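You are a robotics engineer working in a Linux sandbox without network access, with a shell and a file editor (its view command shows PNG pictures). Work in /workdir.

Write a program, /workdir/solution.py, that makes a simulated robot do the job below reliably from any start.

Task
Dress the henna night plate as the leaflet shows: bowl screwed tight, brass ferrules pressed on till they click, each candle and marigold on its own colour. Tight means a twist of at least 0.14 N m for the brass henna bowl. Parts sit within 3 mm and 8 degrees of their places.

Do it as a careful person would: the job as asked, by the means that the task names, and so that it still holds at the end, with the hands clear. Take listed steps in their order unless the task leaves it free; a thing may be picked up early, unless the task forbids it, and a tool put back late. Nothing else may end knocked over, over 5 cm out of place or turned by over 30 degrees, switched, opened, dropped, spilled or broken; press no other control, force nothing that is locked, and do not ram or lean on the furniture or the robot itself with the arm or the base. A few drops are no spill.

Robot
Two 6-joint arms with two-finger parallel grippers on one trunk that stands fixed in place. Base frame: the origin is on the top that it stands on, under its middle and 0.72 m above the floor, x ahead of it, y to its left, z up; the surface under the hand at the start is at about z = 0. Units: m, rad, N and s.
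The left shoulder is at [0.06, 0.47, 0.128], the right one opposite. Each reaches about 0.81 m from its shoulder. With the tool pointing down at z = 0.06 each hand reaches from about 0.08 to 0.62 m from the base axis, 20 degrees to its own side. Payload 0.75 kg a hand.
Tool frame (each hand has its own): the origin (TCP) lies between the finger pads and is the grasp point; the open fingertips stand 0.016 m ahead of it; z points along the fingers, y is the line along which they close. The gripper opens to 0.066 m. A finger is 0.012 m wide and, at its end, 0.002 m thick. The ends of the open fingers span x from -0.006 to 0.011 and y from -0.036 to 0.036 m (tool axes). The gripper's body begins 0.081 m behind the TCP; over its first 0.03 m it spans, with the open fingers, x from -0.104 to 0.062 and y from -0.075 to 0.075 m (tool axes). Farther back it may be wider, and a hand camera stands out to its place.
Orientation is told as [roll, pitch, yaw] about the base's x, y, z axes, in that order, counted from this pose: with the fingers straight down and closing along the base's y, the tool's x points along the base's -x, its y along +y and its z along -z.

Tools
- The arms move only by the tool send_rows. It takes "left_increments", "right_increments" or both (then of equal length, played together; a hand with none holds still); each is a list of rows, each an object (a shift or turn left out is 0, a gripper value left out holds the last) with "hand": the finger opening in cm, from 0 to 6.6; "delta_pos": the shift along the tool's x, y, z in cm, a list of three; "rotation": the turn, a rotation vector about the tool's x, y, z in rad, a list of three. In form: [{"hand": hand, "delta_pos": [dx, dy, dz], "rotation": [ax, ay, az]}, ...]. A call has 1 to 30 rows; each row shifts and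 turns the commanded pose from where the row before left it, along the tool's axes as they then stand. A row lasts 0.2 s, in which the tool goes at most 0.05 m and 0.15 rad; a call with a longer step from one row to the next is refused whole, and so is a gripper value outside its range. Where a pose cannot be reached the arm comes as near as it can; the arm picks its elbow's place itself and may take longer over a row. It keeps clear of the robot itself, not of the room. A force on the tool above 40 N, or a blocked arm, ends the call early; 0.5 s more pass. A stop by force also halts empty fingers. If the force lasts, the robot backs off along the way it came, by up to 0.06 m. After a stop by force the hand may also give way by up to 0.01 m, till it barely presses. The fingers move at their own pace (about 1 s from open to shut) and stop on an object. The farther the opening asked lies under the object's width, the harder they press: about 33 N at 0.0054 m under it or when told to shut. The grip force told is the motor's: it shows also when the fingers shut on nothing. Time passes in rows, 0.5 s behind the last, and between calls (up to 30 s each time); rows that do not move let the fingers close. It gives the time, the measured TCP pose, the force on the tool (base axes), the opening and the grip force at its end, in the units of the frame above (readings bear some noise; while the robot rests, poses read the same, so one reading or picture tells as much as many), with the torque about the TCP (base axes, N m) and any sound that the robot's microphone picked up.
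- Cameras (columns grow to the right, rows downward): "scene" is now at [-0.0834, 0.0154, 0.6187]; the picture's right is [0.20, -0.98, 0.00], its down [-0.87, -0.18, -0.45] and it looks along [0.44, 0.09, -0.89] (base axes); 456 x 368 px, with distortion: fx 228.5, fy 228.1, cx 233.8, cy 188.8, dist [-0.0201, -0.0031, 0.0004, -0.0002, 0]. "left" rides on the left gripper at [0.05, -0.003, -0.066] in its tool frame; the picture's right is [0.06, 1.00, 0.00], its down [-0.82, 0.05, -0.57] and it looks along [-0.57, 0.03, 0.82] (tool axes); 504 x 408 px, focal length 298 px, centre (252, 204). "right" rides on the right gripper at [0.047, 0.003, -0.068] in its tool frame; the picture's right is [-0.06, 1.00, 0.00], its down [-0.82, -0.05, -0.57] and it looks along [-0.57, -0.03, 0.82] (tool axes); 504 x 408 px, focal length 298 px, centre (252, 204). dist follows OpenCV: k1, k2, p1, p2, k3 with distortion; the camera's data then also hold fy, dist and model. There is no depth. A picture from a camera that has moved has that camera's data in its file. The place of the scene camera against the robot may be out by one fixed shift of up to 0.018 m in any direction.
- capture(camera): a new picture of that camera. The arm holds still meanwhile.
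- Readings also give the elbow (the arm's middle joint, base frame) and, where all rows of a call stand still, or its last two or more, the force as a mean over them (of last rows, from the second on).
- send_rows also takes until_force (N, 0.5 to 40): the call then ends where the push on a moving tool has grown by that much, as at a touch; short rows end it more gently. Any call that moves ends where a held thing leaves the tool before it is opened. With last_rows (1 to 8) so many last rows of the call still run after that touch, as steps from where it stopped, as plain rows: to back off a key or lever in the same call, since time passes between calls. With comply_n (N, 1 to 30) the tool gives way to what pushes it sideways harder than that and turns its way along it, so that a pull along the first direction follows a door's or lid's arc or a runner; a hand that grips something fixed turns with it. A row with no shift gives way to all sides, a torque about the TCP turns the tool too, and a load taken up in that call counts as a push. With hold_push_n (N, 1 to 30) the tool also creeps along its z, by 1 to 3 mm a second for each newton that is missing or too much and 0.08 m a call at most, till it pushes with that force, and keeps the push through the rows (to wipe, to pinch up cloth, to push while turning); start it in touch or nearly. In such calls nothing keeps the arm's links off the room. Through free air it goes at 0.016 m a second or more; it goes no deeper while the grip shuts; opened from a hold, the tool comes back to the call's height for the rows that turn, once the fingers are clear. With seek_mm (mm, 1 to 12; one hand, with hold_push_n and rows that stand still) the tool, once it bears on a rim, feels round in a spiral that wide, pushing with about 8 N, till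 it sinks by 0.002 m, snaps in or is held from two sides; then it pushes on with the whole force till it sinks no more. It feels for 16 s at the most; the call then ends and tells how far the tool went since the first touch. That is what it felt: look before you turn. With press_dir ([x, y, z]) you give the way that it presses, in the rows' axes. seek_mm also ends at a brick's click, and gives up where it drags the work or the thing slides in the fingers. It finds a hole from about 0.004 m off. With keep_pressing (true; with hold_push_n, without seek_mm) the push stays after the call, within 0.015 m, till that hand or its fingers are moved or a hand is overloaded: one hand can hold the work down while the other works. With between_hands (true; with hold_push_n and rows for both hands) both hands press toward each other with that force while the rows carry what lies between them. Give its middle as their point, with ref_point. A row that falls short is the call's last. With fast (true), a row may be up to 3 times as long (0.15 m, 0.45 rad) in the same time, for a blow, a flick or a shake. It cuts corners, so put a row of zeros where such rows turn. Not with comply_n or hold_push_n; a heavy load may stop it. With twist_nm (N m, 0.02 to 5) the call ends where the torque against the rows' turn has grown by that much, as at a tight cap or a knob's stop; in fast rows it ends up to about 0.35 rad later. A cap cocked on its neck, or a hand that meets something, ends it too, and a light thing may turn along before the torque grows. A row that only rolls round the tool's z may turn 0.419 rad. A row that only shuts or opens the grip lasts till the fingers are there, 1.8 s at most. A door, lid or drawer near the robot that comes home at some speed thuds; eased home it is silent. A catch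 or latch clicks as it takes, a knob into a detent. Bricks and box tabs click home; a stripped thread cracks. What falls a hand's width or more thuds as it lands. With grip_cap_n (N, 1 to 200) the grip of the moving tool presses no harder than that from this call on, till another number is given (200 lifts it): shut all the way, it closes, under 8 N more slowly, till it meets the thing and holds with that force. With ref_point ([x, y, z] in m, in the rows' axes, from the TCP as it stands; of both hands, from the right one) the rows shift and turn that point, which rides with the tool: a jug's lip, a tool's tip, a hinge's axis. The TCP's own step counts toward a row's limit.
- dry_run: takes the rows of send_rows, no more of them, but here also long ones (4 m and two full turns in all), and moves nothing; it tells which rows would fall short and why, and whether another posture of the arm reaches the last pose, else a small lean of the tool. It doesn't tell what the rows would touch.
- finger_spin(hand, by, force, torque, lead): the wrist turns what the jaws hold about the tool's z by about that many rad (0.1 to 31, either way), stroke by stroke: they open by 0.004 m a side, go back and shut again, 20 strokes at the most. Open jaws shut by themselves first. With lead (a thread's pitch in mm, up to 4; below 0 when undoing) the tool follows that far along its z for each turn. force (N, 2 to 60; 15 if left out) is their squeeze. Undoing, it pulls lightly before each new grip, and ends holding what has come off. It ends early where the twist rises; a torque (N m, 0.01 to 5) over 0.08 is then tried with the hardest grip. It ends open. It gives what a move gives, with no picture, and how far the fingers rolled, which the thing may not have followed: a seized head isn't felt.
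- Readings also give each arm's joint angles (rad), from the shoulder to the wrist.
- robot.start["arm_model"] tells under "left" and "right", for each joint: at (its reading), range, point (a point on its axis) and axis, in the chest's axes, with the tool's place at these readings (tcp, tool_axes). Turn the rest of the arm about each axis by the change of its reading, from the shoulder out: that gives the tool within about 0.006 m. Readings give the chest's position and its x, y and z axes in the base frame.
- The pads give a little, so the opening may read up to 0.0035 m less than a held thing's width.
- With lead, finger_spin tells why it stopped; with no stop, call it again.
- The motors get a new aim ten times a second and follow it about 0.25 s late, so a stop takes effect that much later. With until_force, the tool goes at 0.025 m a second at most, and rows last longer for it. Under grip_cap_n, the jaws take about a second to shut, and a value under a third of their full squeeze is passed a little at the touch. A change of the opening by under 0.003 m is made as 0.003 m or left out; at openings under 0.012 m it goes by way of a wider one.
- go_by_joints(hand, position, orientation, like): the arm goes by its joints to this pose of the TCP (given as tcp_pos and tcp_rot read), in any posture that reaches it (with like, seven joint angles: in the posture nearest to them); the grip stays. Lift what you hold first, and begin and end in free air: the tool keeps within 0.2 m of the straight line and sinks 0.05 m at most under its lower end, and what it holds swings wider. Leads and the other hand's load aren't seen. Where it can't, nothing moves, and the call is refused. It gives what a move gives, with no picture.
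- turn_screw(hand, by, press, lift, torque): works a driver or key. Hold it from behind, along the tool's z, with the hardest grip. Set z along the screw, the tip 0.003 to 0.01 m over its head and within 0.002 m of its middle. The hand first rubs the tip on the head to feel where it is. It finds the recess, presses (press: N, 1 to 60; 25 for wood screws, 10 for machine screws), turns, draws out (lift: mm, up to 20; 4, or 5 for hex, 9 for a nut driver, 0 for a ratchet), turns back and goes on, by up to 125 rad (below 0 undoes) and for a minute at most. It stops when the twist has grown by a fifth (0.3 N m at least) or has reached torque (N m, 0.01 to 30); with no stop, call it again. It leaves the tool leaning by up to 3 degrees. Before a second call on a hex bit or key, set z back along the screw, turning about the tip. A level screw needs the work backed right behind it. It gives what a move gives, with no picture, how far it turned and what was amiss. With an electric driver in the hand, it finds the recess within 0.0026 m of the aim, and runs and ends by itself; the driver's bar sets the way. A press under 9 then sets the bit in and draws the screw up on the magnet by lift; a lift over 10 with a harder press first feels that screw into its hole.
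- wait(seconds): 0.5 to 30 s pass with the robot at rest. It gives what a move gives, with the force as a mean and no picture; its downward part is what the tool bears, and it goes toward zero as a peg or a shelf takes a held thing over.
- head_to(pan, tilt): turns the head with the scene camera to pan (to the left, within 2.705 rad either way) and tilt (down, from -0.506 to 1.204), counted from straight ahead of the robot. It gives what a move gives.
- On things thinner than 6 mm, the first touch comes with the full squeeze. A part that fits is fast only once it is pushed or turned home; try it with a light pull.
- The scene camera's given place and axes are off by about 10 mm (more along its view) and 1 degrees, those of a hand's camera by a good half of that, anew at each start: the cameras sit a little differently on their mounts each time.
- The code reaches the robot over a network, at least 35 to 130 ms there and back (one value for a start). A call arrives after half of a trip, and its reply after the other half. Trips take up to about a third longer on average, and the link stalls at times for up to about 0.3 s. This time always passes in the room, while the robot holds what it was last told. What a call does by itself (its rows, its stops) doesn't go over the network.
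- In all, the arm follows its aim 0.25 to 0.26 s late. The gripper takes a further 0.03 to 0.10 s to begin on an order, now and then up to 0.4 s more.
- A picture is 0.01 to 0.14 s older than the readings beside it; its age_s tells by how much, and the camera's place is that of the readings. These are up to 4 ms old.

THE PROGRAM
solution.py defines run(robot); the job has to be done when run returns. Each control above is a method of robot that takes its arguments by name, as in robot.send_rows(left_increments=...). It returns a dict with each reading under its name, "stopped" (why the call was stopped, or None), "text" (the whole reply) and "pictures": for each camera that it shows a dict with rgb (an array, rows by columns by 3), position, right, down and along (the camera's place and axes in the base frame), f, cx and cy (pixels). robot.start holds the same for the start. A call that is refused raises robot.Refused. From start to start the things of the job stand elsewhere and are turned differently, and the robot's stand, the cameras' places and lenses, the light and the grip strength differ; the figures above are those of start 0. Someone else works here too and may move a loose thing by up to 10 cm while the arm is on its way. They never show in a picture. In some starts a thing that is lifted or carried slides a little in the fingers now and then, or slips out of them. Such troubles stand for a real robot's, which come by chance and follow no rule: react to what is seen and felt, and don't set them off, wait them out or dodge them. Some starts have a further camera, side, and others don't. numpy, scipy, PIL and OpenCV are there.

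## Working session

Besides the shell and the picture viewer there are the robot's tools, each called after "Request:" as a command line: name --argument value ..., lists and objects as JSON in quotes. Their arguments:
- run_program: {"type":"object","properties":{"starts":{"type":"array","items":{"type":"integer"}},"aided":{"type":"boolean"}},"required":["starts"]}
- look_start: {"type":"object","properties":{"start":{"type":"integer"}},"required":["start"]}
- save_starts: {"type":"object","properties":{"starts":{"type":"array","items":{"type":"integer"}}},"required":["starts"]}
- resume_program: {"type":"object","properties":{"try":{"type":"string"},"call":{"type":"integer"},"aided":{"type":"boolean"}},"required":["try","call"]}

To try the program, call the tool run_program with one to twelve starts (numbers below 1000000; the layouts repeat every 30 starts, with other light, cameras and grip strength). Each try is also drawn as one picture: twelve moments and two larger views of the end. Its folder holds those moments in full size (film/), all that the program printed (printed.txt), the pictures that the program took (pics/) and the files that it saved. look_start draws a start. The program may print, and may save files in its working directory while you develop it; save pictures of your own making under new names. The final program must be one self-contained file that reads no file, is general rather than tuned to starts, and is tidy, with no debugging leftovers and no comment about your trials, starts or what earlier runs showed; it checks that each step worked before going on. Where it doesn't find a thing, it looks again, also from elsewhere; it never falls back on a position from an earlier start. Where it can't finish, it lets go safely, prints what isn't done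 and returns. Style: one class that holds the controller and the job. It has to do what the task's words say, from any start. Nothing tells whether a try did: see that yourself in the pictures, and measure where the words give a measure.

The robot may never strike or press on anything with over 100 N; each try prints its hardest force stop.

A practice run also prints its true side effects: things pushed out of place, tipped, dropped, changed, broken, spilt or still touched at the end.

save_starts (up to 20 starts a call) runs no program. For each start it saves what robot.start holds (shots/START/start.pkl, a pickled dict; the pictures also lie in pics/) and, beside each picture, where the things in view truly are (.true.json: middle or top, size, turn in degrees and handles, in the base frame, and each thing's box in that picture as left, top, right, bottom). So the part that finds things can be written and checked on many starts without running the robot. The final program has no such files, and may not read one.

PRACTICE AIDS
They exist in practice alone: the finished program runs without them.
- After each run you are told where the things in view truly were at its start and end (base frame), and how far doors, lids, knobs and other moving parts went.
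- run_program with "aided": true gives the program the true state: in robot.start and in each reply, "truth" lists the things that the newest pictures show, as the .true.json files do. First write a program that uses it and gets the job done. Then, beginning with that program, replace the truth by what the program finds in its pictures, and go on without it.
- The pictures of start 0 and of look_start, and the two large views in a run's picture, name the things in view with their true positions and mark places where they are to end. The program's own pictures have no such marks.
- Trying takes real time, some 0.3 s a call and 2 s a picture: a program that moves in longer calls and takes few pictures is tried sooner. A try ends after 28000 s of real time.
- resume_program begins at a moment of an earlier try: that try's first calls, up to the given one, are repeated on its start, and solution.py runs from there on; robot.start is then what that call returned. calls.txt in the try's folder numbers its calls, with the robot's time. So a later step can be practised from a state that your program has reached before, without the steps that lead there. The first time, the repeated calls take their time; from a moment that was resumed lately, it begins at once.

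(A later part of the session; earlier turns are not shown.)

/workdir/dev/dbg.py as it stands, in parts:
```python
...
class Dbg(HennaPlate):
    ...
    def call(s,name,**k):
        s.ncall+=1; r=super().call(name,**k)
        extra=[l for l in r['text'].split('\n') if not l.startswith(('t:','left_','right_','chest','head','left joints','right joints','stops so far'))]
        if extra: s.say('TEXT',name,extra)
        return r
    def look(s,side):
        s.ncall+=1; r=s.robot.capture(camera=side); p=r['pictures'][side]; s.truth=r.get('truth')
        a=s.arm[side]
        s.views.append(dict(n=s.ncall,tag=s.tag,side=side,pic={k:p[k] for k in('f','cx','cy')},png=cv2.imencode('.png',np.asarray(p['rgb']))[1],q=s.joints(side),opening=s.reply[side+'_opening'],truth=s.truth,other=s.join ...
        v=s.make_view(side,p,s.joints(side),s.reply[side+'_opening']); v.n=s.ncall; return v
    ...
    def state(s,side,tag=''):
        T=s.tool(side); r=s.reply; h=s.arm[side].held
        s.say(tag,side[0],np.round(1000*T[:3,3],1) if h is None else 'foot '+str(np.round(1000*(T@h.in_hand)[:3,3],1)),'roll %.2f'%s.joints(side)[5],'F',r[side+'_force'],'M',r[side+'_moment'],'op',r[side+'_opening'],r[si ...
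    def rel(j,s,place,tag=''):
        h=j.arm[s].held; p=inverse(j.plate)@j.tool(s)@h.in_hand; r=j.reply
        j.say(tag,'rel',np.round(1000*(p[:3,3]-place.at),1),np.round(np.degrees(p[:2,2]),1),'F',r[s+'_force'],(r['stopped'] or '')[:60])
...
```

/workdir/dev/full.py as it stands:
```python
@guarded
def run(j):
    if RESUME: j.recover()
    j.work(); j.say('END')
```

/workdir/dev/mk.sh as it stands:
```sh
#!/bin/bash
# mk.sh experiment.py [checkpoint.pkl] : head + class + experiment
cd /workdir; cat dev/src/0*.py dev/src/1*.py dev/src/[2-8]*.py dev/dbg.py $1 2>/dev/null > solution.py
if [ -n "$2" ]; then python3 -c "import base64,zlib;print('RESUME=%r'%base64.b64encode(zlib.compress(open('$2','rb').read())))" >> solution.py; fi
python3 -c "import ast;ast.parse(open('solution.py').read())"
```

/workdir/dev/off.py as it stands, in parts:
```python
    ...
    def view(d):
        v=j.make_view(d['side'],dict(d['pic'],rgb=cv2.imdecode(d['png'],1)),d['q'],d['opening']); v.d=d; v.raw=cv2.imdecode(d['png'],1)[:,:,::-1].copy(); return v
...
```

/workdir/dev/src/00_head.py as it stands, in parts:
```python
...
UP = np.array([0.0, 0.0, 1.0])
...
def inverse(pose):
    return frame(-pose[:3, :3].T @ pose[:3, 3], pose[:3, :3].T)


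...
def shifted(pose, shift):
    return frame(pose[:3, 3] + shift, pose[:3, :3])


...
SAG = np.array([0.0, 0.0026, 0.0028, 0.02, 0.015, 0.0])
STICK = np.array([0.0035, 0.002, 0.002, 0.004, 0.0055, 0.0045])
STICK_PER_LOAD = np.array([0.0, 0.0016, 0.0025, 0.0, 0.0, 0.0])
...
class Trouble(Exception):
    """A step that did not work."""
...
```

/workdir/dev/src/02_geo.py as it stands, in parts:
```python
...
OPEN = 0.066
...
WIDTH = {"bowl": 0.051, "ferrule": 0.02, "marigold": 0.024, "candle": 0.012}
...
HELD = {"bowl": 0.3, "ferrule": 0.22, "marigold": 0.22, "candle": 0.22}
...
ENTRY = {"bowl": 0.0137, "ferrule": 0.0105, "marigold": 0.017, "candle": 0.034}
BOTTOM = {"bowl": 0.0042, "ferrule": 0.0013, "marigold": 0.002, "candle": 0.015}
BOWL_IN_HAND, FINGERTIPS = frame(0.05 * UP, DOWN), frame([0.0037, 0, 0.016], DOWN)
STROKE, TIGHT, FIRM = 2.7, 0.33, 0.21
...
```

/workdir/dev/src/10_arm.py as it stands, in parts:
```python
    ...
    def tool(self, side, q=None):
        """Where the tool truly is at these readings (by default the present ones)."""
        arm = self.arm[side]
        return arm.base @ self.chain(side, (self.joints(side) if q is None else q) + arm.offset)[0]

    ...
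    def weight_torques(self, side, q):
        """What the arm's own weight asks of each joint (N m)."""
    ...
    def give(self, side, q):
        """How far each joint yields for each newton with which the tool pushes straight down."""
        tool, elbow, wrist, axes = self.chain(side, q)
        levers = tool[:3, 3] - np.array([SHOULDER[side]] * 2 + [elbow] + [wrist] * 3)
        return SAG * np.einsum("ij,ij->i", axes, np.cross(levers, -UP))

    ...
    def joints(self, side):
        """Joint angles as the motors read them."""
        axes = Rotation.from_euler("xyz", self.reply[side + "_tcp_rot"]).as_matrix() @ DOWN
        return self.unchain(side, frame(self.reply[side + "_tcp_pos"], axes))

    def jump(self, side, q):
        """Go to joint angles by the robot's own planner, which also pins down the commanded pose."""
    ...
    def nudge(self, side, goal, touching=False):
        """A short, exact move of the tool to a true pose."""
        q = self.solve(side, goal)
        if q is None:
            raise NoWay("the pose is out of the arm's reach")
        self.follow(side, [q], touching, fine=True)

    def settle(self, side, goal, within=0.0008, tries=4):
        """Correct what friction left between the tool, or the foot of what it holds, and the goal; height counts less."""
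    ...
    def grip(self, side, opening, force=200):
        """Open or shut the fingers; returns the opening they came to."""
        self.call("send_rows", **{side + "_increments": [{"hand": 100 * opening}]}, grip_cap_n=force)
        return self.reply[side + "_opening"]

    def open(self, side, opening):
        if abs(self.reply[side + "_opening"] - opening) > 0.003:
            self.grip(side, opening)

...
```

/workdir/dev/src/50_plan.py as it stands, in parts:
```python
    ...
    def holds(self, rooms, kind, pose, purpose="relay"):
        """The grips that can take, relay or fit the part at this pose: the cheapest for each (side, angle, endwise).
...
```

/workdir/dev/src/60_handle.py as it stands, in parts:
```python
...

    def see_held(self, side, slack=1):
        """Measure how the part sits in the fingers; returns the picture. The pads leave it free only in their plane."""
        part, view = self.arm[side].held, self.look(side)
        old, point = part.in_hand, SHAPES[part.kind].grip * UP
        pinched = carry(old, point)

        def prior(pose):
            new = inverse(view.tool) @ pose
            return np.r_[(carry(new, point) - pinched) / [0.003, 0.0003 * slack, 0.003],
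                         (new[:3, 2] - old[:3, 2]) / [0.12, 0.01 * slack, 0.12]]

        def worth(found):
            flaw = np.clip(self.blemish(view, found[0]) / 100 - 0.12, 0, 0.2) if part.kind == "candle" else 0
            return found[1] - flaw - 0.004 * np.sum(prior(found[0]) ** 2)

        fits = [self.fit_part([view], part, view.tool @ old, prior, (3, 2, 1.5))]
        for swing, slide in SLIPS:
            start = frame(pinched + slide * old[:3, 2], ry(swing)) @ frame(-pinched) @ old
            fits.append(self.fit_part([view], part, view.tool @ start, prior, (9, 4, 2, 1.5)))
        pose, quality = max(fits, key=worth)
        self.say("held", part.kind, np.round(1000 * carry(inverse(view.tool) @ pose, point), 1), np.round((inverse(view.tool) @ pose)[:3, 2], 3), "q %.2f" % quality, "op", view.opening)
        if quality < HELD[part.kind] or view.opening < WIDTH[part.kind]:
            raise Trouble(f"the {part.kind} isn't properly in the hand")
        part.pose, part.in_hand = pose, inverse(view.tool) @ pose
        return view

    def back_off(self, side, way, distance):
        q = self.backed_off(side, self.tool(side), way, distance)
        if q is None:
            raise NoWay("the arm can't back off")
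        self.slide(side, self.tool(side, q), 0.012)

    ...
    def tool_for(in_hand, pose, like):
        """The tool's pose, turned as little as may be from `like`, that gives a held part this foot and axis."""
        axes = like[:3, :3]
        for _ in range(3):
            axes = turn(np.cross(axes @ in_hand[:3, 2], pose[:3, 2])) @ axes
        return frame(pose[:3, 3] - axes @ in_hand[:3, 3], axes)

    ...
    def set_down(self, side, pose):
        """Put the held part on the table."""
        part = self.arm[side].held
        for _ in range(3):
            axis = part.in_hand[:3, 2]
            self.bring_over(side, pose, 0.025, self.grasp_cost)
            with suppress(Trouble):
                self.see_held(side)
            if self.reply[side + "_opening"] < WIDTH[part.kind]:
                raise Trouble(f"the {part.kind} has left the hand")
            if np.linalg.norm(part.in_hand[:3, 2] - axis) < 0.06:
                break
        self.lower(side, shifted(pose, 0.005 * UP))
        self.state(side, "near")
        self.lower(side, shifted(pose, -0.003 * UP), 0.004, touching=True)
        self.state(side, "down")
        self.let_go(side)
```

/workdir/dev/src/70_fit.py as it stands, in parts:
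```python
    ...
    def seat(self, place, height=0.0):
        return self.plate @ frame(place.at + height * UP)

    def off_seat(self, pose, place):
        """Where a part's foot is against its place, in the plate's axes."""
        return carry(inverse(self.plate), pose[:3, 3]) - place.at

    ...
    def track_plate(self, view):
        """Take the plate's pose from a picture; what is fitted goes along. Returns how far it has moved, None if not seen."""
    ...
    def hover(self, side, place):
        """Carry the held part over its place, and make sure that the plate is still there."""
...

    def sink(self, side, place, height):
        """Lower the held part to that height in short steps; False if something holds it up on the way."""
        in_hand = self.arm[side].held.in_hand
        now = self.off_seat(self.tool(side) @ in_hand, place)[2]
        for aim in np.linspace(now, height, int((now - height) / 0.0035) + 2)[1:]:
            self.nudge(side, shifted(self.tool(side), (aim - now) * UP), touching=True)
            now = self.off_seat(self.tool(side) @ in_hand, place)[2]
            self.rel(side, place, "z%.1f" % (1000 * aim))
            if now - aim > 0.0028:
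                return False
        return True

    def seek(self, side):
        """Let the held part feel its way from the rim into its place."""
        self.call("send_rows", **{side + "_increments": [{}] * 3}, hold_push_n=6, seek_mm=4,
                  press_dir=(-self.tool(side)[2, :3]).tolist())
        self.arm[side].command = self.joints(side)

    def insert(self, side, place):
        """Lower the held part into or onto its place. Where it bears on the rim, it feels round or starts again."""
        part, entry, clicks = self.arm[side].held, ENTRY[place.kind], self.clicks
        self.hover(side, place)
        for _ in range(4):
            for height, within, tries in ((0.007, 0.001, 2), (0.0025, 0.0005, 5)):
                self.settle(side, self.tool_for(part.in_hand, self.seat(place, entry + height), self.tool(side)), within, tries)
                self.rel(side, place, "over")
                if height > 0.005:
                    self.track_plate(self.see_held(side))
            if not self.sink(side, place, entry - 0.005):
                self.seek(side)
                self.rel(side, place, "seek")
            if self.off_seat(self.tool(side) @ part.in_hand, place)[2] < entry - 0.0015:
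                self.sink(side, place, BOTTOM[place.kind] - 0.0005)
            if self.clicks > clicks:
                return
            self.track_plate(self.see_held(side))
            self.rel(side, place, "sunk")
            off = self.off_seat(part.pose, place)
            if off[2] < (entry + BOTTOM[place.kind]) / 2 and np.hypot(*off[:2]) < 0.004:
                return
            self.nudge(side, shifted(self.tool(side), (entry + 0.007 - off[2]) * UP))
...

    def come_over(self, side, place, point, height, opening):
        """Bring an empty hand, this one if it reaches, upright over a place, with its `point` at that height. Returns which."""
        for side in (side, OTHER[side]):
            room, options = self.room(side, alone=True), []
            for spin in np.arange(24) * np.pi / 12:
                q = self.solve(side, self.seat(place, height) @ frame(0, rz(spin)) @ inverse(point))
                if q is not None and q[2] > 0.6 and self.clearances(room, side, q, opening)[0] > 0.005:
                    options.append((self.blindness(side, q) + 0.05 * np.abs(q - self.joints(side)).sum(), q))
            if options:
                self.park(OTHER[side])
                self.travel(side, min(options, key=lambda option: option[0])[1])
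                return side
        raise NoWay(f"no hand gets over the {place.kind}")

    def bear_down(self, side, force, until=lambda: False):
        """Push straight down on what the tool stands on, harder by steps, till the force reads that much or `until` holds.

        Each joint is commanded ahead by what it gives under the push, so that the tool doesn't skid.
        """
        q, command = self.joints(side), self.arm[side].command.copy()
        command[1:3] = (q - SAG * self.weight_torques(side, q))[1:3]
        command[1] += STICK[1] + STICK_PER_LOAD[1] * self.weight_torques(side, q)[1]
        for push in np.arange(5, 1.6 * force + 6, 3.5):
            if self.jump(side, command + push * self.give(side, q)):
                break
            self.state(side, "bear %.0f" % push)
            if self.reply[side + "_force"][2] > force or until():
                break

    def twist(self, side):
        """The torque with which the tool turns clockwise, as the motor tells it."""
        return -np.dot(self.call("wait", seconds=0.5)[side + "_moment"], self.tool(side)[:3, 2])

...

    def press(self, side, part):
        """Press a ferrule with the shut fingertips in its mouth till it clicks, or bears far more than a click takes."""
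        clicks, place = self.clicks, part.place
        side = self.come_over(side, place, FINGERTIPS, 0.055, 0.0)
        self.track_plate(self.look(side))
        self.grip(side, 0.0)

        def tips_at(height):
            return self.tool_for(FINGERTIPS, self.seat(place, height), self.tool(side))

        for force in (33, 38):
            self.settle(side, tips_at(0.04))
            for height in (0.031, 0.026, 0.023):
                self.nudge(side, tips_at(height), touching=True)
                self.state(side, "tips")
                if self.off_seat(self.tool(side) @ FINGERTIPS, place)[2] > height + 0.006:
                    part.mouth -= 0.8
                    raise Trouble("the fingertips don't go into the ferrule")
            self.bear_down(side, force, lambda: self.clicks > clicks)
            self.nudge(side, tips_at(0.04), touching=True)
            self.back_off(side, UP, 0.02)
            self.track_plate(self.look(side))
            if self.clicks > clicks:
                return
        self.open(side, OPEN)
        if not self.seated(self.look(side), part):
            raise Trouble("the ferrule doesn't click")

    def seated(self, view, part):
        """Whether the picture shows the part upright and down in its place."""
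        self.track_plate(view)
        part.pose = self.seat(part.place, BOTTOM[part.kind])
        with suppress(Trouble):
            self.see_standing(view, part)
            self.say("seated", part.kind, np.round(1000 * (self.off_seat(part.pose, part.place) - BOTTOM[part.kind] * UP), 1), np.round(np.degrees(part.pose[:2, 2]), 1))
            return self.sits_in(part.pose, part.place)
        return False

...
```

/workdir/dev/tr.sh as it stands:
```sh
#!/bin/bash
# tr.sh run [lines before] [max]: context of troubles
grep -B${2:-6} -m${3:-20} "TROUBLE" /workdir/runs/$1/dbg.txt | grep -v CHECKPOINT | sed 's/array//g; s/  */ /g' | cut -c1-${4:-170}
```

View /workdir/runs/029_start5/film.png

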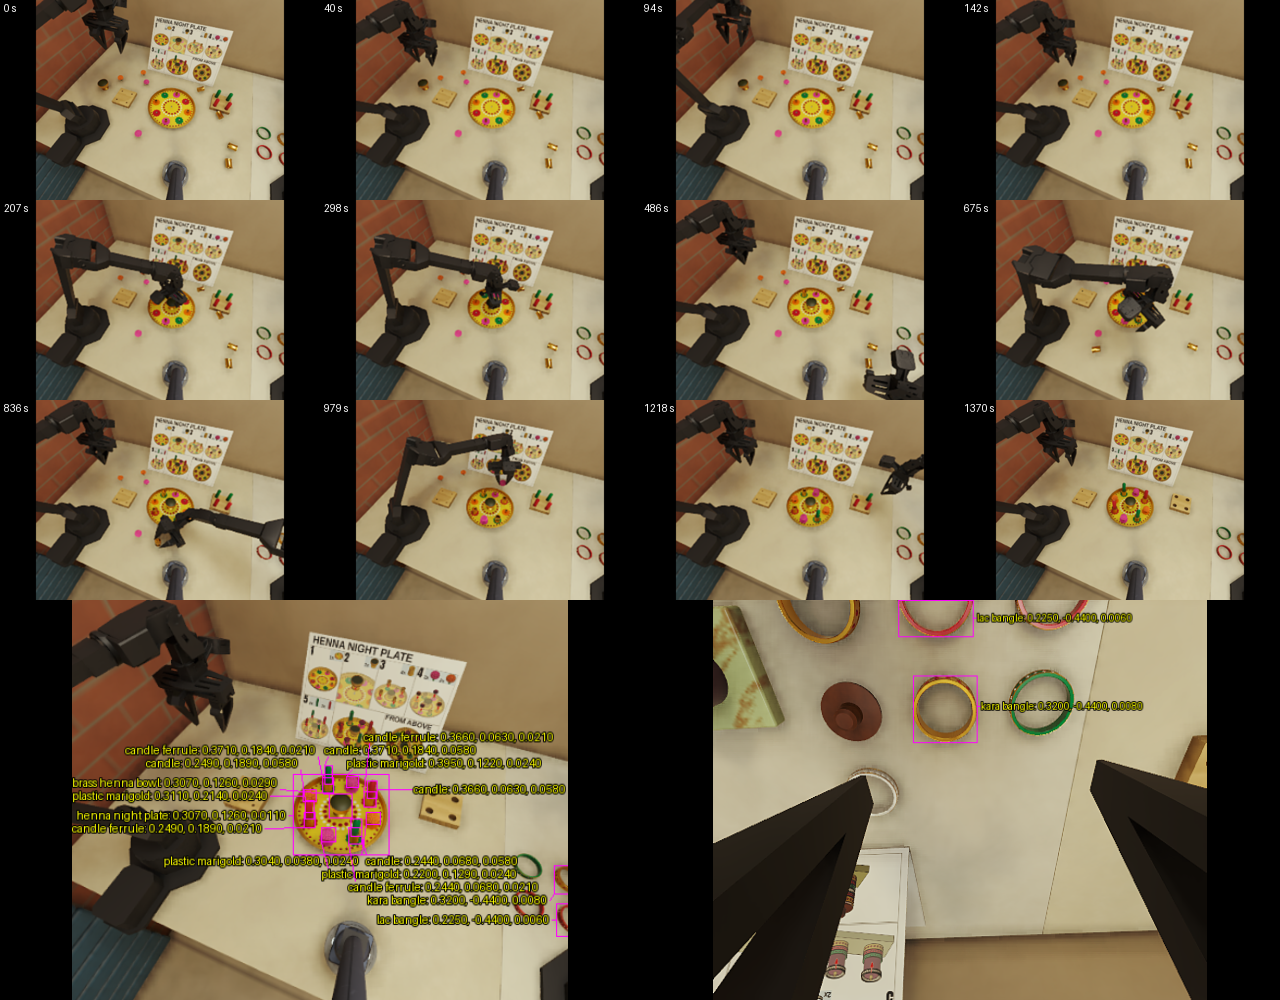

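```bash
cd /workdir && awk -F'[# ]' '$2>=505 && $2<=562' runs/029_start0/dbg.txt | cut -c1-140 | sed 's/  */ /g'; awk -F'[# ]' '$2>=580 && $2<=600' runs/029_start0/dbg.txt | cut -c1-170 | sed 's/  */ /g'
```

```text
#506 t868 inspect ferrule brass [ 0.1487 -0.083 0.0183] -> [ 0.1477 -0.0828 0.0172] [-0.0012 -0.0014 1. ] q 0.49 ([0.146, -0.085, 0.0
#506 t868 openness [0.15 0.08] 1.24
#506 t868 plan ferrule brass ('right', np.int64(20), False) 0.52 None
#509 t871 standing ferrule [ 0.1 0.3 -0.4] [-0.0019 0.005 1. ] q 0.63 col 0.59 low -0.0003
#512 t875 at r [147.1 -82.1 24.7] roll -0.82 F [1.6, 4.6, -3.1] M [-0.1, 0.12, -0.01] op 0.0417 0.0 
#513 t876 shut r [148.1 -82.5 24.6] roll -0.81 F [2.3, 5.7, -0.6] M [-0.16, 0.16, 0.06] op 0.0258 32.7 
#515 t877 held ferrule [2.9 0.1 7. ] [-0.337 0.003 -0.942] q 0.60 op 0.0258
#517 t883 held ferrule [3.4 0.2 6.6] [-0.307 0.003 -0.952] q 0.42 op 0.0258
#517 t883 plate [-0.3 1. -0. ] moved 1.7 20
#519 t885 over rel [-0.3 1.1 15.8] [ 0.3 -0.1] F [-2.9, -3.8, -0.9] 
#520 t885 held ferrule [3.1 0.2 6.6] [-0.345 0.002 -0.939] q 0.53 op 0.0258
#520 t885 plate [-0.2 0.1 0.1] moved 0.3 20
#523 t888 over rel [ 0.1 -0. 12.9] [-0.2 0. ] F [-4.8, -6.0, 0.5] 
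#524 t888 z10.5 rel [ 0. 0.3 10. ] [-0.1 -0.1] F [2.5, 2.7, 4.2] 
#525 t889 z8.0 rel [-0.6 -0.3 7.6] [-0.1 -0.1] F [2.0, 2.3, 1.9] 
#526 t890 z5.5 rel [-0.5 -0.2 6. ] [-0.1 0.1] F [0.5, -0.4, 2.7] 
#527 t891 z3.4 rel [-0.7 -0.1 4.6] [-0.1 0.1] F [2.0, 1.6, 3.3] 
#528 t892 z0.8 rel [-0.9 -0.1 3. ] [-0.2 0.2] F [2.3, 0.9, 3.6] 
#529 t892 held ferrule [4.2 0.3 3.9] [-0.303 0.001 -0.953] q 0.44 op 0.0258
#529 t892 plate [-0. -0.4 0. ] moved 0.5 21
#529 t892 sunk rel [-1.6 -0.8 5.1] [-2. -1.6] F [2.3, 0.9, 3.6] 
#533 t899 plate [ 0.1 0.4 -0.1] moved 0.6 34
#536 t902 tips r [386.4 -15.4 51.6] roll -0.29 F [1.2, 1.5, 3.2] M [-0.15, 0.12, -0.05] op 0.0 18.3 
#537 t903 tips r [386.4 -15.4 47.1] roll -0.29 F [1.4, 0.4, 3.1] M [-0.15, 0.16, 0.02] op 0.0 18.2 
#538 t904 tips r [386.6 -15.2 45.3] roll -0.29 F [1.5, 2.2, 4.0] M [-0.14, 0.13, -0.01] op 0.0 18.3 
#539 t905 bear 5 r [387.1 -14.8 45. ] roll -0.29 F [-4.3, -6.8, 5.7] M [-0.16, 0.12, -0.01] op 0.0 18.6 
#540 t906 bear 8 r [388.3 -14.1 45. ] roll -0.29 F [-7.7, -10.3, 7.0] M [0.18, -0.14, -0.02] op 0.0 18.4 
#541 t906 bear 12 r [388.3 -14.1 45. ] roll -0.29 F [-1.5, -2.2, 14.5] M [-0.11, -0.11, 0.01] op 0.0 18.4 
#542 t907 bear 16 r [388.3 -14.1 44.9] roll -0.29 F [2.8, 3.1, 17.3] M [-0.2, 0.13, 0.0] op 0.0 18.6 
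#543 t908 bear 19 r [388.3 -14.1 44.9] roll -0.29 F [-3.9, -3.7, 16.5] M [0.11, -0.08, 0.0] op 0.0 18.7 
#544 t909 bear 22 r [388.3 -14.1 44.9] roll -0.29 F [-4.4, -7.8, 18.2] M [0.01, -0.1, -0.01] op 0.0 18.3 
#545 t910 bear 26 r [388.3 -14.1 44.9] roll -0.29 F [-1.6, -1.8, 21.4] M [-0.02, 0.08, -0.02] op 0.0 18.9 
#546 t910 bear 30 r [388.3 -14.2 44.8] roll -0.29 F [3.8, 6.4, 28.2] M [-0.25, 0.09, -0.01] op 0.0 18.0 
#547 t911 bear 33 r [388.3 -14.2 44.8] roll -0.29 F [-1.2, -1.8, 24.7] M [0.0, -0.15, 0.03] op 0.0 18.3 
#548 t912 bear 36 r [388.3 -14.2 44.8] roll -0.29 F [-7.0, -9.8, 25.2] M [0.21, -0.2, 0.01] op 0.0 18.5 
#549 t913 bear 40 r [388.3 -14.3 44.7] roll -0.29 F [4.0, 6.1, 35.2] M [-0.28, 0.08, -0.01] op 0.0 18.7 
#552 t915 plate [-1. -1.6 -1.2] moved 3.2 29
#555 t918 tips r [384.6 -17.8 50.6] roll -0.29 F [0.8, 2.1, 3.3] M [-0.2, 0.05, -0.02] op 0.0 18.6 
#556 t919 tips r [385.3 -18.8 45.2] roll -0.29 F [0.2, 0.8, 3.2] M [-0.16, 0.14, -0.07] op 0.0 18.4 
#557 t919 tips r [385.4 -18.1 41.9] roll -0.29 F [1.3, 0.9, 2.2] M [-0.13, 0.13, -0.04] op 0.0 18.4 
#558 t920 bear 5 r [384.9 -18.1 37.7] roll -0.29 F [-0.8, -3.8, 2.3] M [-0.18, 0.11, -0.01] op 0.0 18.7 
#559 t921 bear 8 r [384.5 -17.6 35.4] roll -0.29 F [0.2, 1.5, 3.1] M [-0.2, 0.14, -0.02] op 0.0 18.8 
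#560 t922 bear 12 r [383.6 -19. 30.4] roll -0.29 F [-0.2, 0.8, 1.9] M [-0.1, 0.1, -0.04] op 0.0 18.4 
#561 t923 bear 16 r [383.6 -19.1 30. ] roll -0.28 F [-3.1, -4.7, 7.7] M [0.01, -0.04, 0.03] op 0.0 18.9 
#562 t923 bear 19 r [383.6 -19.2 30. ] roll -0.28 F [-0.2, 0.9, 9.6] M [-0.11, 0.16, -0.02] op 0.0 18.6 
#580 t938 plate [ 0.6 -0.1 0.1] moved 0.7 34
#580 t938 standing ferrule [-0.1 0.2 -0. ] [-0.0027 0.0038 1. ] q 0.04 col 0.14 low 0.0055
#580 t938 TROUBLE the ferrule doesn't click
#580 t938 CHECKPOINT trouble
#585 t945 inspect ferrule brass [ 0.3833 -0.0213 0.0225] -> [ 0.3835 -0.0202 0.0198] [ 0.0022 -1. -0.0002] q 0.01 ([0.368, 0.019, 0.018], 16.0, 91)
#599 t976 inspect ferrule brass [0.3701 0.0211 0.0162] -> [0.371 0.0214 0.0179] [-0.1862 0.9825 0.0076] q 0.23 ([0.368, 0.019, 0.018], 16.0, 91)
#599 t976 openness [0.6 0. ] 0.6
#599 t976 plan ferrule brass ('right', np.int64(130), False) 3.95 (array([ 0.256 , -0.16 , 0.0138]), array([-0.7071, 0.7071, 0. ]))
```

```bash
cd /workdir && for r in 029_start{0,2,5,6,7,9}; do echo "$r: $(grep -B1 "heard: snap" runs/$r/dbg.txt | grep -v "heard\|--" | sed 's/  */ /g' | sed 's/.*bear \([0-9]*\).* F \[[^,]*,[^,]*, \([^]]*\)\].*/\1:\2/' | cut -c1-40 | tr '\n' ' ') | $(grep -E " sunk | seek rel| plan " runs/$r/dbg.txt | awk '/ plan /{k=substr($4,1,1); if($NF=="None") printf " %s",k; next} / seek /{printf "s"; next} {printf "."}')"; done; dev/tr.sh 029_start2 4 2 130;  dev/tr.sh 029_start5 4 2 130; dev/tr.sh 029_start9 50 2 110 | grep -v "z[0-9.]* rel\|TEXT"
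```

```text
029_start0: 16:15.8 12:9.9 22:20.0 22:20.7  |  b. fs.s f. f. f. f. fs. m. m. m. ms.. c. cs. c. c.
029_start2: 19:18.5 19:16.9 19:20.2 22:17.9  |  b. fs. fs. f. fs. m. m m. m. m. cs.s.. c. c. c.s.
029_start5: 19:16.9 19:17.8 19:17.4 22:18.8  |  b. fs. f. f. f. m.. m. ms m. ms. c. c. c. c.
029_start6: 22:18.1 19:15.1 19:17.4 22:21.0  |  b. f. fs. f. f. m. m. m. m. c. cs. c. c.
029_start7: 26:18.6 30:22.0 36:25.5 22:19.7  |  bs. fs. f. f. f. m. m. m. ms. c.. c. c. cs.s..
029_start9: 30:22.6 19:18.2 22:19.1 26:20.4  |  b. fs. fs. fs. fs. m. ms. m. m. c. c.s... cs... c. cs.
#543 t894 z7.8 rel [0.1 0.3 7.5] [-0.1 -0.3] F [-0.3, -1.7, 3.5] 
#544 t895 z4.7 rel [0.1 0.7 3.8] [-0.1 -0.3] F [0.9, -1.6, 3.6] 
#545 t896 z1.5 rel [0.2 0.7 2.7] [-0.1 -0.3] F [0.9, -4.6, 7.8] 
#546 t896 held marigold [3.6 0. 5.2] [-0.337 -0.013 -0.941] q 0.22 op 0.0311
#546 t896 TROUBLE the marigold isn't properly in the hand
#358 t639 inspect ferrule brass [0.0999 0.1065 0.014 ] -> [0.1 0.1068 0.0132] [ 0.7027 -0.7115 -0.0027] q 0.51 ([0.098, 0.107, 0.0
#358 t639 openness [0.6 0.6] 1.65
#358 t639 plan ferrule brass ('right', np.int64(-40), False) 1.81 (([ 0.244, -0.068, 0. ]), ([0., 0., 1.]))
#363 t657 standing ferrule [0.8 0.3 1.5] [ 0.697 -0.7171 -0.0063] q 0.06 col 0.09 low 0.0007
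#363 t657 TROUBLE the ferrule isn't where it was
--
#628 t1034 seek rel [-1.5 -8.4 9.6] [ 0.7 -0.7] F [-1.5, 1.6, 3.1] 
#629 t1035 z6.9 rel [-2. -8.1 8. ] [ 1. -0.8] F [0.2, 2.7, 9.4] 
#630 t1036 z4.2 rel [-3. -8.7 7.5] [ 1.2 -1. ] F [-0.5, 2.6, 11.5] 
#631 t1036 held marigold [ 2.2 -0.1 -2.3] [-0.504 0.017 -0.863] q 0.18 op 0.0294
#631 t1036 TROUBLE the marigold isn't properly in the hand
#679 t1077 held candle [ 4.5 0.1 14.1] [-0.435 -0.002 -0.901] q 0.85 op 0.0167
#679 t1077 plate [-0.1 -0.2 0.3] moved 0.5 19
#679 t1077 sunk rel [ 3.6 1.8 14.5] [-4.6 -2.8] F [-0.1, -0.1, 7.5] 
#681 t1079 over rel [-0.5 -0.1 41.3] [ 0.1 -0.1] F [5.8, -7.2, -0.7] 
#682 t1079 held candle [ 4.3 0.1 13.5] [-0.333 -0.008 -0.943] q 0.85 op 0.0167
#682 t1079 plate [ 0.1 0.2 -0. ] moved 0.4 20
#687 t1084 over rel [ 1.8 1.2 35.9] [-0.3 -0.1] F [3.5, -4.7, -2.6] 
#690 t1102 seek rel [-1.8 -1.5 30.5] [0.7 0.4] F [-4.1, 5.4, 7.7] 
#693 t1104 held candle [ 4.3 0.1 10.2] [-0.48 -0.011 -0.877] q 0.85 op 0.0167
#693 t1104 plate [-0.4 -0.2 -0.3] moved 0.7 17
#693 t1104 sunk rel [ 2.8 0.9 33.4] [-6.5 -3.3] F [0.2, -0.2, 8.8] 
#695 t1106 over rel [ 0.2 -0.2 40.8] [-0.3 -0. ] F [4.6, -6.9, -1.4] 
#696 t1106 held candle [ 4.4 0.1 10. ] [-0.473 -0.011 -0.881] q 0.87 op 0.0167
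#696 t1106 plate [0.7 0. 0. ] moved 0.8 21
#701 t1110 over rel [ 1.1 0.8 34.8] [-0.3 -0.1] F [-4.5, 5.7, -0.4] 
#709 t1116 held candle [ 3.9 0.1 11. ] [-0.56 -0.01 -0.828] q 0.85 op 0.0167
#709 t1116 plate [-0.2 -0.2 -0. ] moved 0.5 19
#709 t1116 sunk rel [ 4.3 2.1 15.3] [-5.4 -2.8] F [1.6, -2.5, 6.0] 
#711 t1118 over rel [ 0.7 -0.3 40.8] [-0.3 0.1] F [5.3, -6.8, -1.0] 
#712 t1118 held candle [ 4. 0.1 10.5] [-0.486 -0.013 -0.874] q 0.83 op 0.0167
#712 t1118 plate [-0.5 1.1 0.1] moved 1.8 16
#714 t1120 over rel [-0.1 0.2 36.6] [-0.2 0. ] F [1.2, -1.3, -5.5] 
#723 t1126 held candle [ 3.6 0.1 11.2] [-0.564 -0.011 -0.826] q 0.86 op 0.0167
#723 t1126 plate [-0.3 -0.5 0.2] moved 0.7 19
#723 t1126 sunk rel [ 3.8 2.2 15. ] [-4.5 -2.6] F [0.8, -2.1, 4.2] 
#724 t1127 TROUBLE the candle doesn't go into its place
```

```bash
cd /workdir && grep -h -B4 -A1 "seek rel" runs/029_start*/dbg.txt | sed 's/  */ /g' | grep -E "seek rel|first touch" | sed 's/.*since the first touch: \(\[[^]]*\]\).*/  went \1/; s/ F \[.*\] stopped in row 3 ([a-z]* hand)://' | cut -c1-90 | paste - - | head -40; for k in ferrule marigold candle bowl; do echo $k $(grep -h "held $k" runs/029_start*/dbg.txt | sed 's/.* q \([0-9.]*\).*/\1/' | sort -n | awk '{a[NR]=$1} END{print NR,a[1],a[2],a[3],a[int(NR*.05)+1],a[int(NR*.25)],a[int(NR*.5)]}') standing $(grep -h "standing $k" runs/029_start*/dbg.txt | sed 's/.* q \([0-9.]*\).*/\1/' | sort -n | awk '{a[NR]=$1} END{print NR,a[1],a[2],a[3],a[4],a[int(NR*.25)],a[int(NR*.5)]}') inspect $(grep -h "inspect $k" runs/029_start*/dbg.txt | sed 's/.* q \([0-9.]*\).*/\1/' | sort -n | awk '{a[NR]=$1} END{print NR,a[1],a[2],a[3],a[4],a[int(NR*.25)],a[int(NR*.5)]}'); done; grep -c doubtful runs/029_start*/dbg.txt
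```

```text
  went [-0.0055, 0.0011, -0.005]	#240 t429 seek rel [-0.4 2.8 5. ] [1. 1.1] F [2.1, -0.3, 13.1] 
  went [0.0006, -0.0015, -0.0083]	#252 t441 seek rel [-3.2 -0.8 1.2] [1.1 0.4] it sank and bears again, or is
  went [0.0013, -0.0007, -0.0065]	#660 t1102 seek rel [ 2.7 -0.1 2.9] [-1.3 -1. ] it sank and bears again, or i
  went [0.0003, 0.0044, -0.0081]	#796 t1294 seek rel [ 8.6 -2.6 8.9] [-1.1 0.7] F [-3.5, -7.5, 7.0] 
  went [0.0006, 0.0001, -0.0023]	#898 t1448 seek rel [-1.5 -2.7 13.7] [0.8 1. ] F [7.6, -7.6, 7.8] 
  went [-0.0003, 0.0001, -0.0076]	#249 t444 seek rel [0.7 0.9 1.4] [-0.7 -0.6] it sank and bears again, or i
  went [-0.0006, -0.0064, -0.0103]	#339 t589 seek rel [-1.8 -5.3 0.1] [ 0.8 -1. ] it sank and bears again, or i
  went [0.004, 0.0027, -0.0108]	#470 t803 seek rel [ 2.1 0.9 -0.6] [1.3 2.5] it sank and bears again, or is
  went [-0.0005, 0.0005, -0.0033]	#681 t1092 seek rel [ 2.8 2.2 33.2] [-1.1 -0.4] F [-2.8, -10.8, 7.9] 
  went [-0.0002, -0.0009, -0.0095]	#689 t1100 seek rel [ 1.8 1.5 26.2] [-0.7 -1.4] it sank and bears again, or i
  went [0.0005, -0.0006, -0.0127]	#823 t1253 seek rel [ 1. -2.8 22. ] [0.1 0.7] it sank and bears again, or is
  went [0.0042, 0.0036, -0.0093]	#243 t447 seek rel [ 1.9 -3.7 1. ] [ 1.6 -0.6] it sank and bears again, or is
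  went [0.0082, 0.0012, -0.008]	#628 t1034 seek rel [-1.5 -8.4 9.6] [ 0.7 -0.7] F [-1.5, 1.6, 3.1] 
  went [0.0034, 0.0023, -0.0186]	#702 t1154 seek rel [-0.7 -3.6 -0.7] [ 0.8 -0.1] it sank and bears again, or is
  went [-0.0001, -0.0003, -0.0081]	#288 t487 seek rel [-1. -0.9 0.8] [ 1.1 -0.2] it sank and bears again, or is
  went [-0.0032, 0.0031, -0.0216]	#655 t994 seek rel [-0.1 -0.3 12.8] [0.9 0.8] it sank and bears again, or is
  went [-0.0066, 0.0041, -0.0089]	#103 t181 seek rel [5.7 5.6 3.5] [-0.4 -0.2] it sank and bears again, or is
  went [0.0007, -0.0054, -0.0092]	#239 t438 seek rel [-2.8 -1.8 0.9] [-1.1 0.5] it sank and bears again, or i
  went [0.0003, -0.0003, -0.0117]	#607 t971 seek rel [-1.1 -3.1 5.2] [-0.2 1.7] it sank and bears again, or is
  went [0.0002, 0.0032, -0.0023]	#748 t1156 seek rel [ 6.4 -2.5 32.7] [-1.5 1. ] F [0.1, 10.7, 11.2] 
  went [-0.0006, 0.005, -0.0023]	#761 t1182 seek rel [ 9.5 -1.3 32.5] [-1.3 1. ] F [0.7, 10.9, 12.7] 
  went [-0.0027, -0.0055, -0.0084]	#214 t392 seek rel [-3.6 -1.4 1.2] [-1.6 1.3] it sank and bears again, or i
  went [0.0, 0.0005, -0.0082]	#303 t542 seek rel [ 0.4 -1.3 0.4] [-0.6 0.1] it sank and bears again, or i
  went [-0.006, 0.0058, -0.0094]	#373 t648 seek rel [2.5 3.2 0.7] [1.1 1.4] it sank and bears again, or is
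  went [0.0025, 0.0003, -0.0093]	#445 t764 seek rel [-1.4 -2.8 1. ] [ 0.9 -0.4] it sank and bears again, or is
  went [-0.0016, 0.0038, -0.0164]	#527 t868 seek rel [-0.1 -0.6 1.1] [1.5 0.1] it sank and bears again, or is
  went [0.0012, -0.0014, -0.0026]	#690 t1102 seek rel [-1.8 -1.5 30.5] [0.7 0.4] F [-4.1, 5.4, 7.7] 
  went [0.0002, 0.0001, -0.0115]	#761 t1178 seek rel [-4.4 -2.9 22.1] [0.9 0.8] it sank and bears again, or is
  went [-0.0006, -0.0014, -0.0065]	#855 t1283 seek rel [ 1.4 -0.2 17.8] [-2.2 1.1] it sank and bears again, or i
ferrule 176 0.24 0.24 0.24 0.37 0.53 0.64 standing 63 0.04 0.06 0.51 0.53 0.67 0.72 inspect 65 0.00 0.01 0.18 0.23 0.44 0.49
marigold 112 0.18 0.22 0.24 0.35 0.48 0.58 standing 75 0.40 0.42 0.47 0.48 0.55 0.61 inspect 29 0.01 0.03 0.48 0.50 0.54 0.62
candle 133 0.55 0.57 0.58 0.66 0.77 0.84 standing 80 0.19 0.20 0.24 0.40 0.62 0.67 inspect 29 0.52 0.52 0.53 0.54 0.55 0.60
bowl 24 0.75 0.77 0.78 0.77 0.78 0.81 standing 36 0.63 0.68 0.72 0.74 0.77 0.86 inspect 7 0.01 0.48 0.53 0.53 0.01 0.53
runs/029_start0/dbg.txt:0
runs/029_start2/dbg.txt:0
runs/029_start5/dbg.txt:0
runs/029_start6/dbg.txt:0
runs/029_start7/dbg.txt:0
runs/029_start9/dbg.txt:0
```

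```bash
cd /workdir && python3 - <<'EOF'
def sub(p,a,b,cnt=1):
    s=open(p).read(); assert a in s,(p,a); open(p,'w').write(s.replace(a,b,cnt))
def between(p,a,b,new):
    s=open(p).read(); i=s.index(a); k=s.index(b,i) if b else len(s); open(p,'w').write(s[:i]+new+s[k:])
h='dev/src/60_handle.py'; f='dev/src/70_fit.py'
sub(h,'''    def see_held(self, side, slack=1):
        """Measure how the part sits in the fingers; returns the picture. The pads leave it free only in their plane."""
''','''    def see_held(self, side, slack=1, insist=True):
        """Measure how the part sits in the fingers; returns the picture. The pads leave it free only in their plane.

        Where the picture doesn't show it well, the part is taken to sit as before, unless the caller insists.
        """
''')
between(h,'        if quality < HELD[part.kind] or view.opening','        return view','''        if view.opening < WIDTH[part.kind] or (insist and quality < HELD[part.kind]):
            raise Trouble(f"the {part.kind} isn't properly in the hand")
        part.in_hand = old if quality < HELD[part.kind] else inverse(view.tool) @ pose
        part.pose = view.tool @ part.in_hand
''')
between(h,'            with suppress(Trouble):\n                self.see_held','            if np.linalg.norm(part.in_hand','            self.see_held(side, insist=False)\n')
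between(f,'    def sink','    def come_over','''    def sink(self, side, place, height):
        """Lower the held part to that height in short steps; False if something holds it up on the way."""
        in_hand = self.arm[side].held.in_hand
        now = self.off_seat(self.tool(side) @ in_hand, place)[2]
        for aim in np.linspace(now, height, int((now - height) / 0.0035) + 2)[1:] if now > height + 0.001 else ():
            self.nudge(side, shifted(self.tool(side), (aim - now) * UP), touching=True)
            now = self.off_seat(self.tool(side) @ in_hand, place)[2]
            self.rel(side, place, "z%.1f" % (1000 * aim))
            if now - aim > 0.0028:
                return False
        return True

    def seek(self, side, width):
        """Let the held part feel its way from the rim into its place."""
        self.call("send_rows", **{side + "_increments": [{}] * 3}, hold_push_n=6, seek_mm=width,
                  press_dir=(-self.tool(side)[2, :3]).tolist())
        self.arm[side].command = self.joints(side)

    def insert(self, side, place):
        """Lower the held part into or onto its place. Where it bears on the rim, it feels round or starts again."""
        part, kind, clicks = self.arm[side].held, place.kind, self.clicks
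        self.hover(side, place)
        for width in SEEKS[kind]:
            for height, within, tries in ((0.007, 0.001, 2), (0.0025, 0.0005, 5)):
                goal = self.tool_for(part.in_hand, self.seat(place, ENTRY[kind] + height), self.tool(side))
                self.settle(side, goal, within, tries)
                self.rel(side, place, "over")
                if height > 0.005:
                    self.track_plate(self.see_held(side))
            if not self.sink(side, place, ENTRY[kind] - 0.005) and width:
                self.seek(side, width)
                self.rel(side, place, "seek")
            if self.off_seat(self.tool(side) @ part.in_hand, place)[2] < ENTRY[kind] - 0.002:
                self.sink(side, place, BOTTOM[kind] - 0.0005)
            if self.clicks > clicks:
                return
            self.track_plate(self.see_held(side, insist=False))
            self.rel(side, place, "sunk")
            off = self.off_seat(part.pose, place)
            if off[2] < (ENTRY[kind] + BOTTOM[kind]) / 2 and np.hypot(*off[:2]) < (0.005 if kind == "marigold" else 0.007):
                return
            self.nudge(side, shifted(self.tool(side), (ENTRY[kind] + 0.007 - off[2]) * UP))
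        raise Trouble(f"the {kind} doesn't go into its place")

''')
sub('dev/src/02_geo.py','BOWL_IN_HAND, F','''# How widely (mm) a part feels round for its place in each try; the easily swung ones first try without.
SEEKS = {"bowl": (4,) * 4, "ferrule": (4,) * 4, "marigold": (0, 0, 2, 0, 3, 3), "candle": (0, 0, 3, 0, 4, 4)}
BOWL_IN_HAND, F''')
between(f,'    def bear_down','    def twist','''    def bear_down(self, side, force, until=lambda: False):
        """Push straight down on what the tool stands on, harder by steps, till the force reads that much or `until` holds.

        Each joint is commanded ahead by what it gives under the push, so that the tool doesn't skid.
        """
        q, command, height = self.joints(side), self.arm[side].command.copy(), self.tool(side)[2, 3]
        command[1:3] = (q - SAG * self.weight_torques(side, q))[1:3]
        command[1] += STICK[1] + STICK_PER_LOAD[1] * self.weight_torques(side, q)[1]
        for push in np.arange(5, 1.6 * force + 6, 3.5):
            stopped = self.jump(side, command + push * self.give(side, q))
            self.state(side, "bear %.0f" % push)
            if self.tool(side)[2, 3] < height - 0.009:
                raise Trouble("nothing bears the hand's push")
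            if stopped or self.reply[side + "_force"][2] > force or until():
                break

''')
between(f,'    def press','    def seated','''    def press(self, side, part):
        """Press a ferrule with the shut fingertips in its mouth till it clicks, or bears far more than a click takes."""
        clicks, place = self.clicks, part.place
        side = self.come_over(side, place, FINGERTIPS, 0.055, 0.0)
        if not self.seated(self.look(side), part):
            raise Trouble("the ferrule isn't on its stud")

        def tips_at(height):
            return self.tool_for(FINGERTIPS, self.seat(place, height), self.tool(side))

        self.grip(side, 0.0)
        self.settle(side, tips_at(0.04))
        for height in (0.031, 0.026, 0.023):
            self.nudge(side, tips_at(height), touching=True)
            self.state(side, "tips")
            if self.off_seat(self.tool(side) @ FINGERTIPS, place)[2] > height + 0.006:
                part.mouth -= 0.8
                raise Trouble("the fingertips don't go into the ferrule")
        self.bear_down(side, 39, lambda: self.clicks > clicks)
        if self.clicks == clicks:
            self.call("send_rows", **{side + "_increments": [{}] * 20}, hold_push_n=28)
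            self.state(side, "hold push")
            self.arm[side].command = self.joints(side)
        self.nudge(side, tips_at(0.04), touching=True)
        self.back_off(side, UP, 0.02)
        if self.clicks == clicks:
            self.open(side, OPEN)
            if not self.seated(self.look(side), part):
                raise Trouble("the ferrule doesn't click")

''')
EOF
dev/mk.sh dev/full.py
```

```text
(no output)
```

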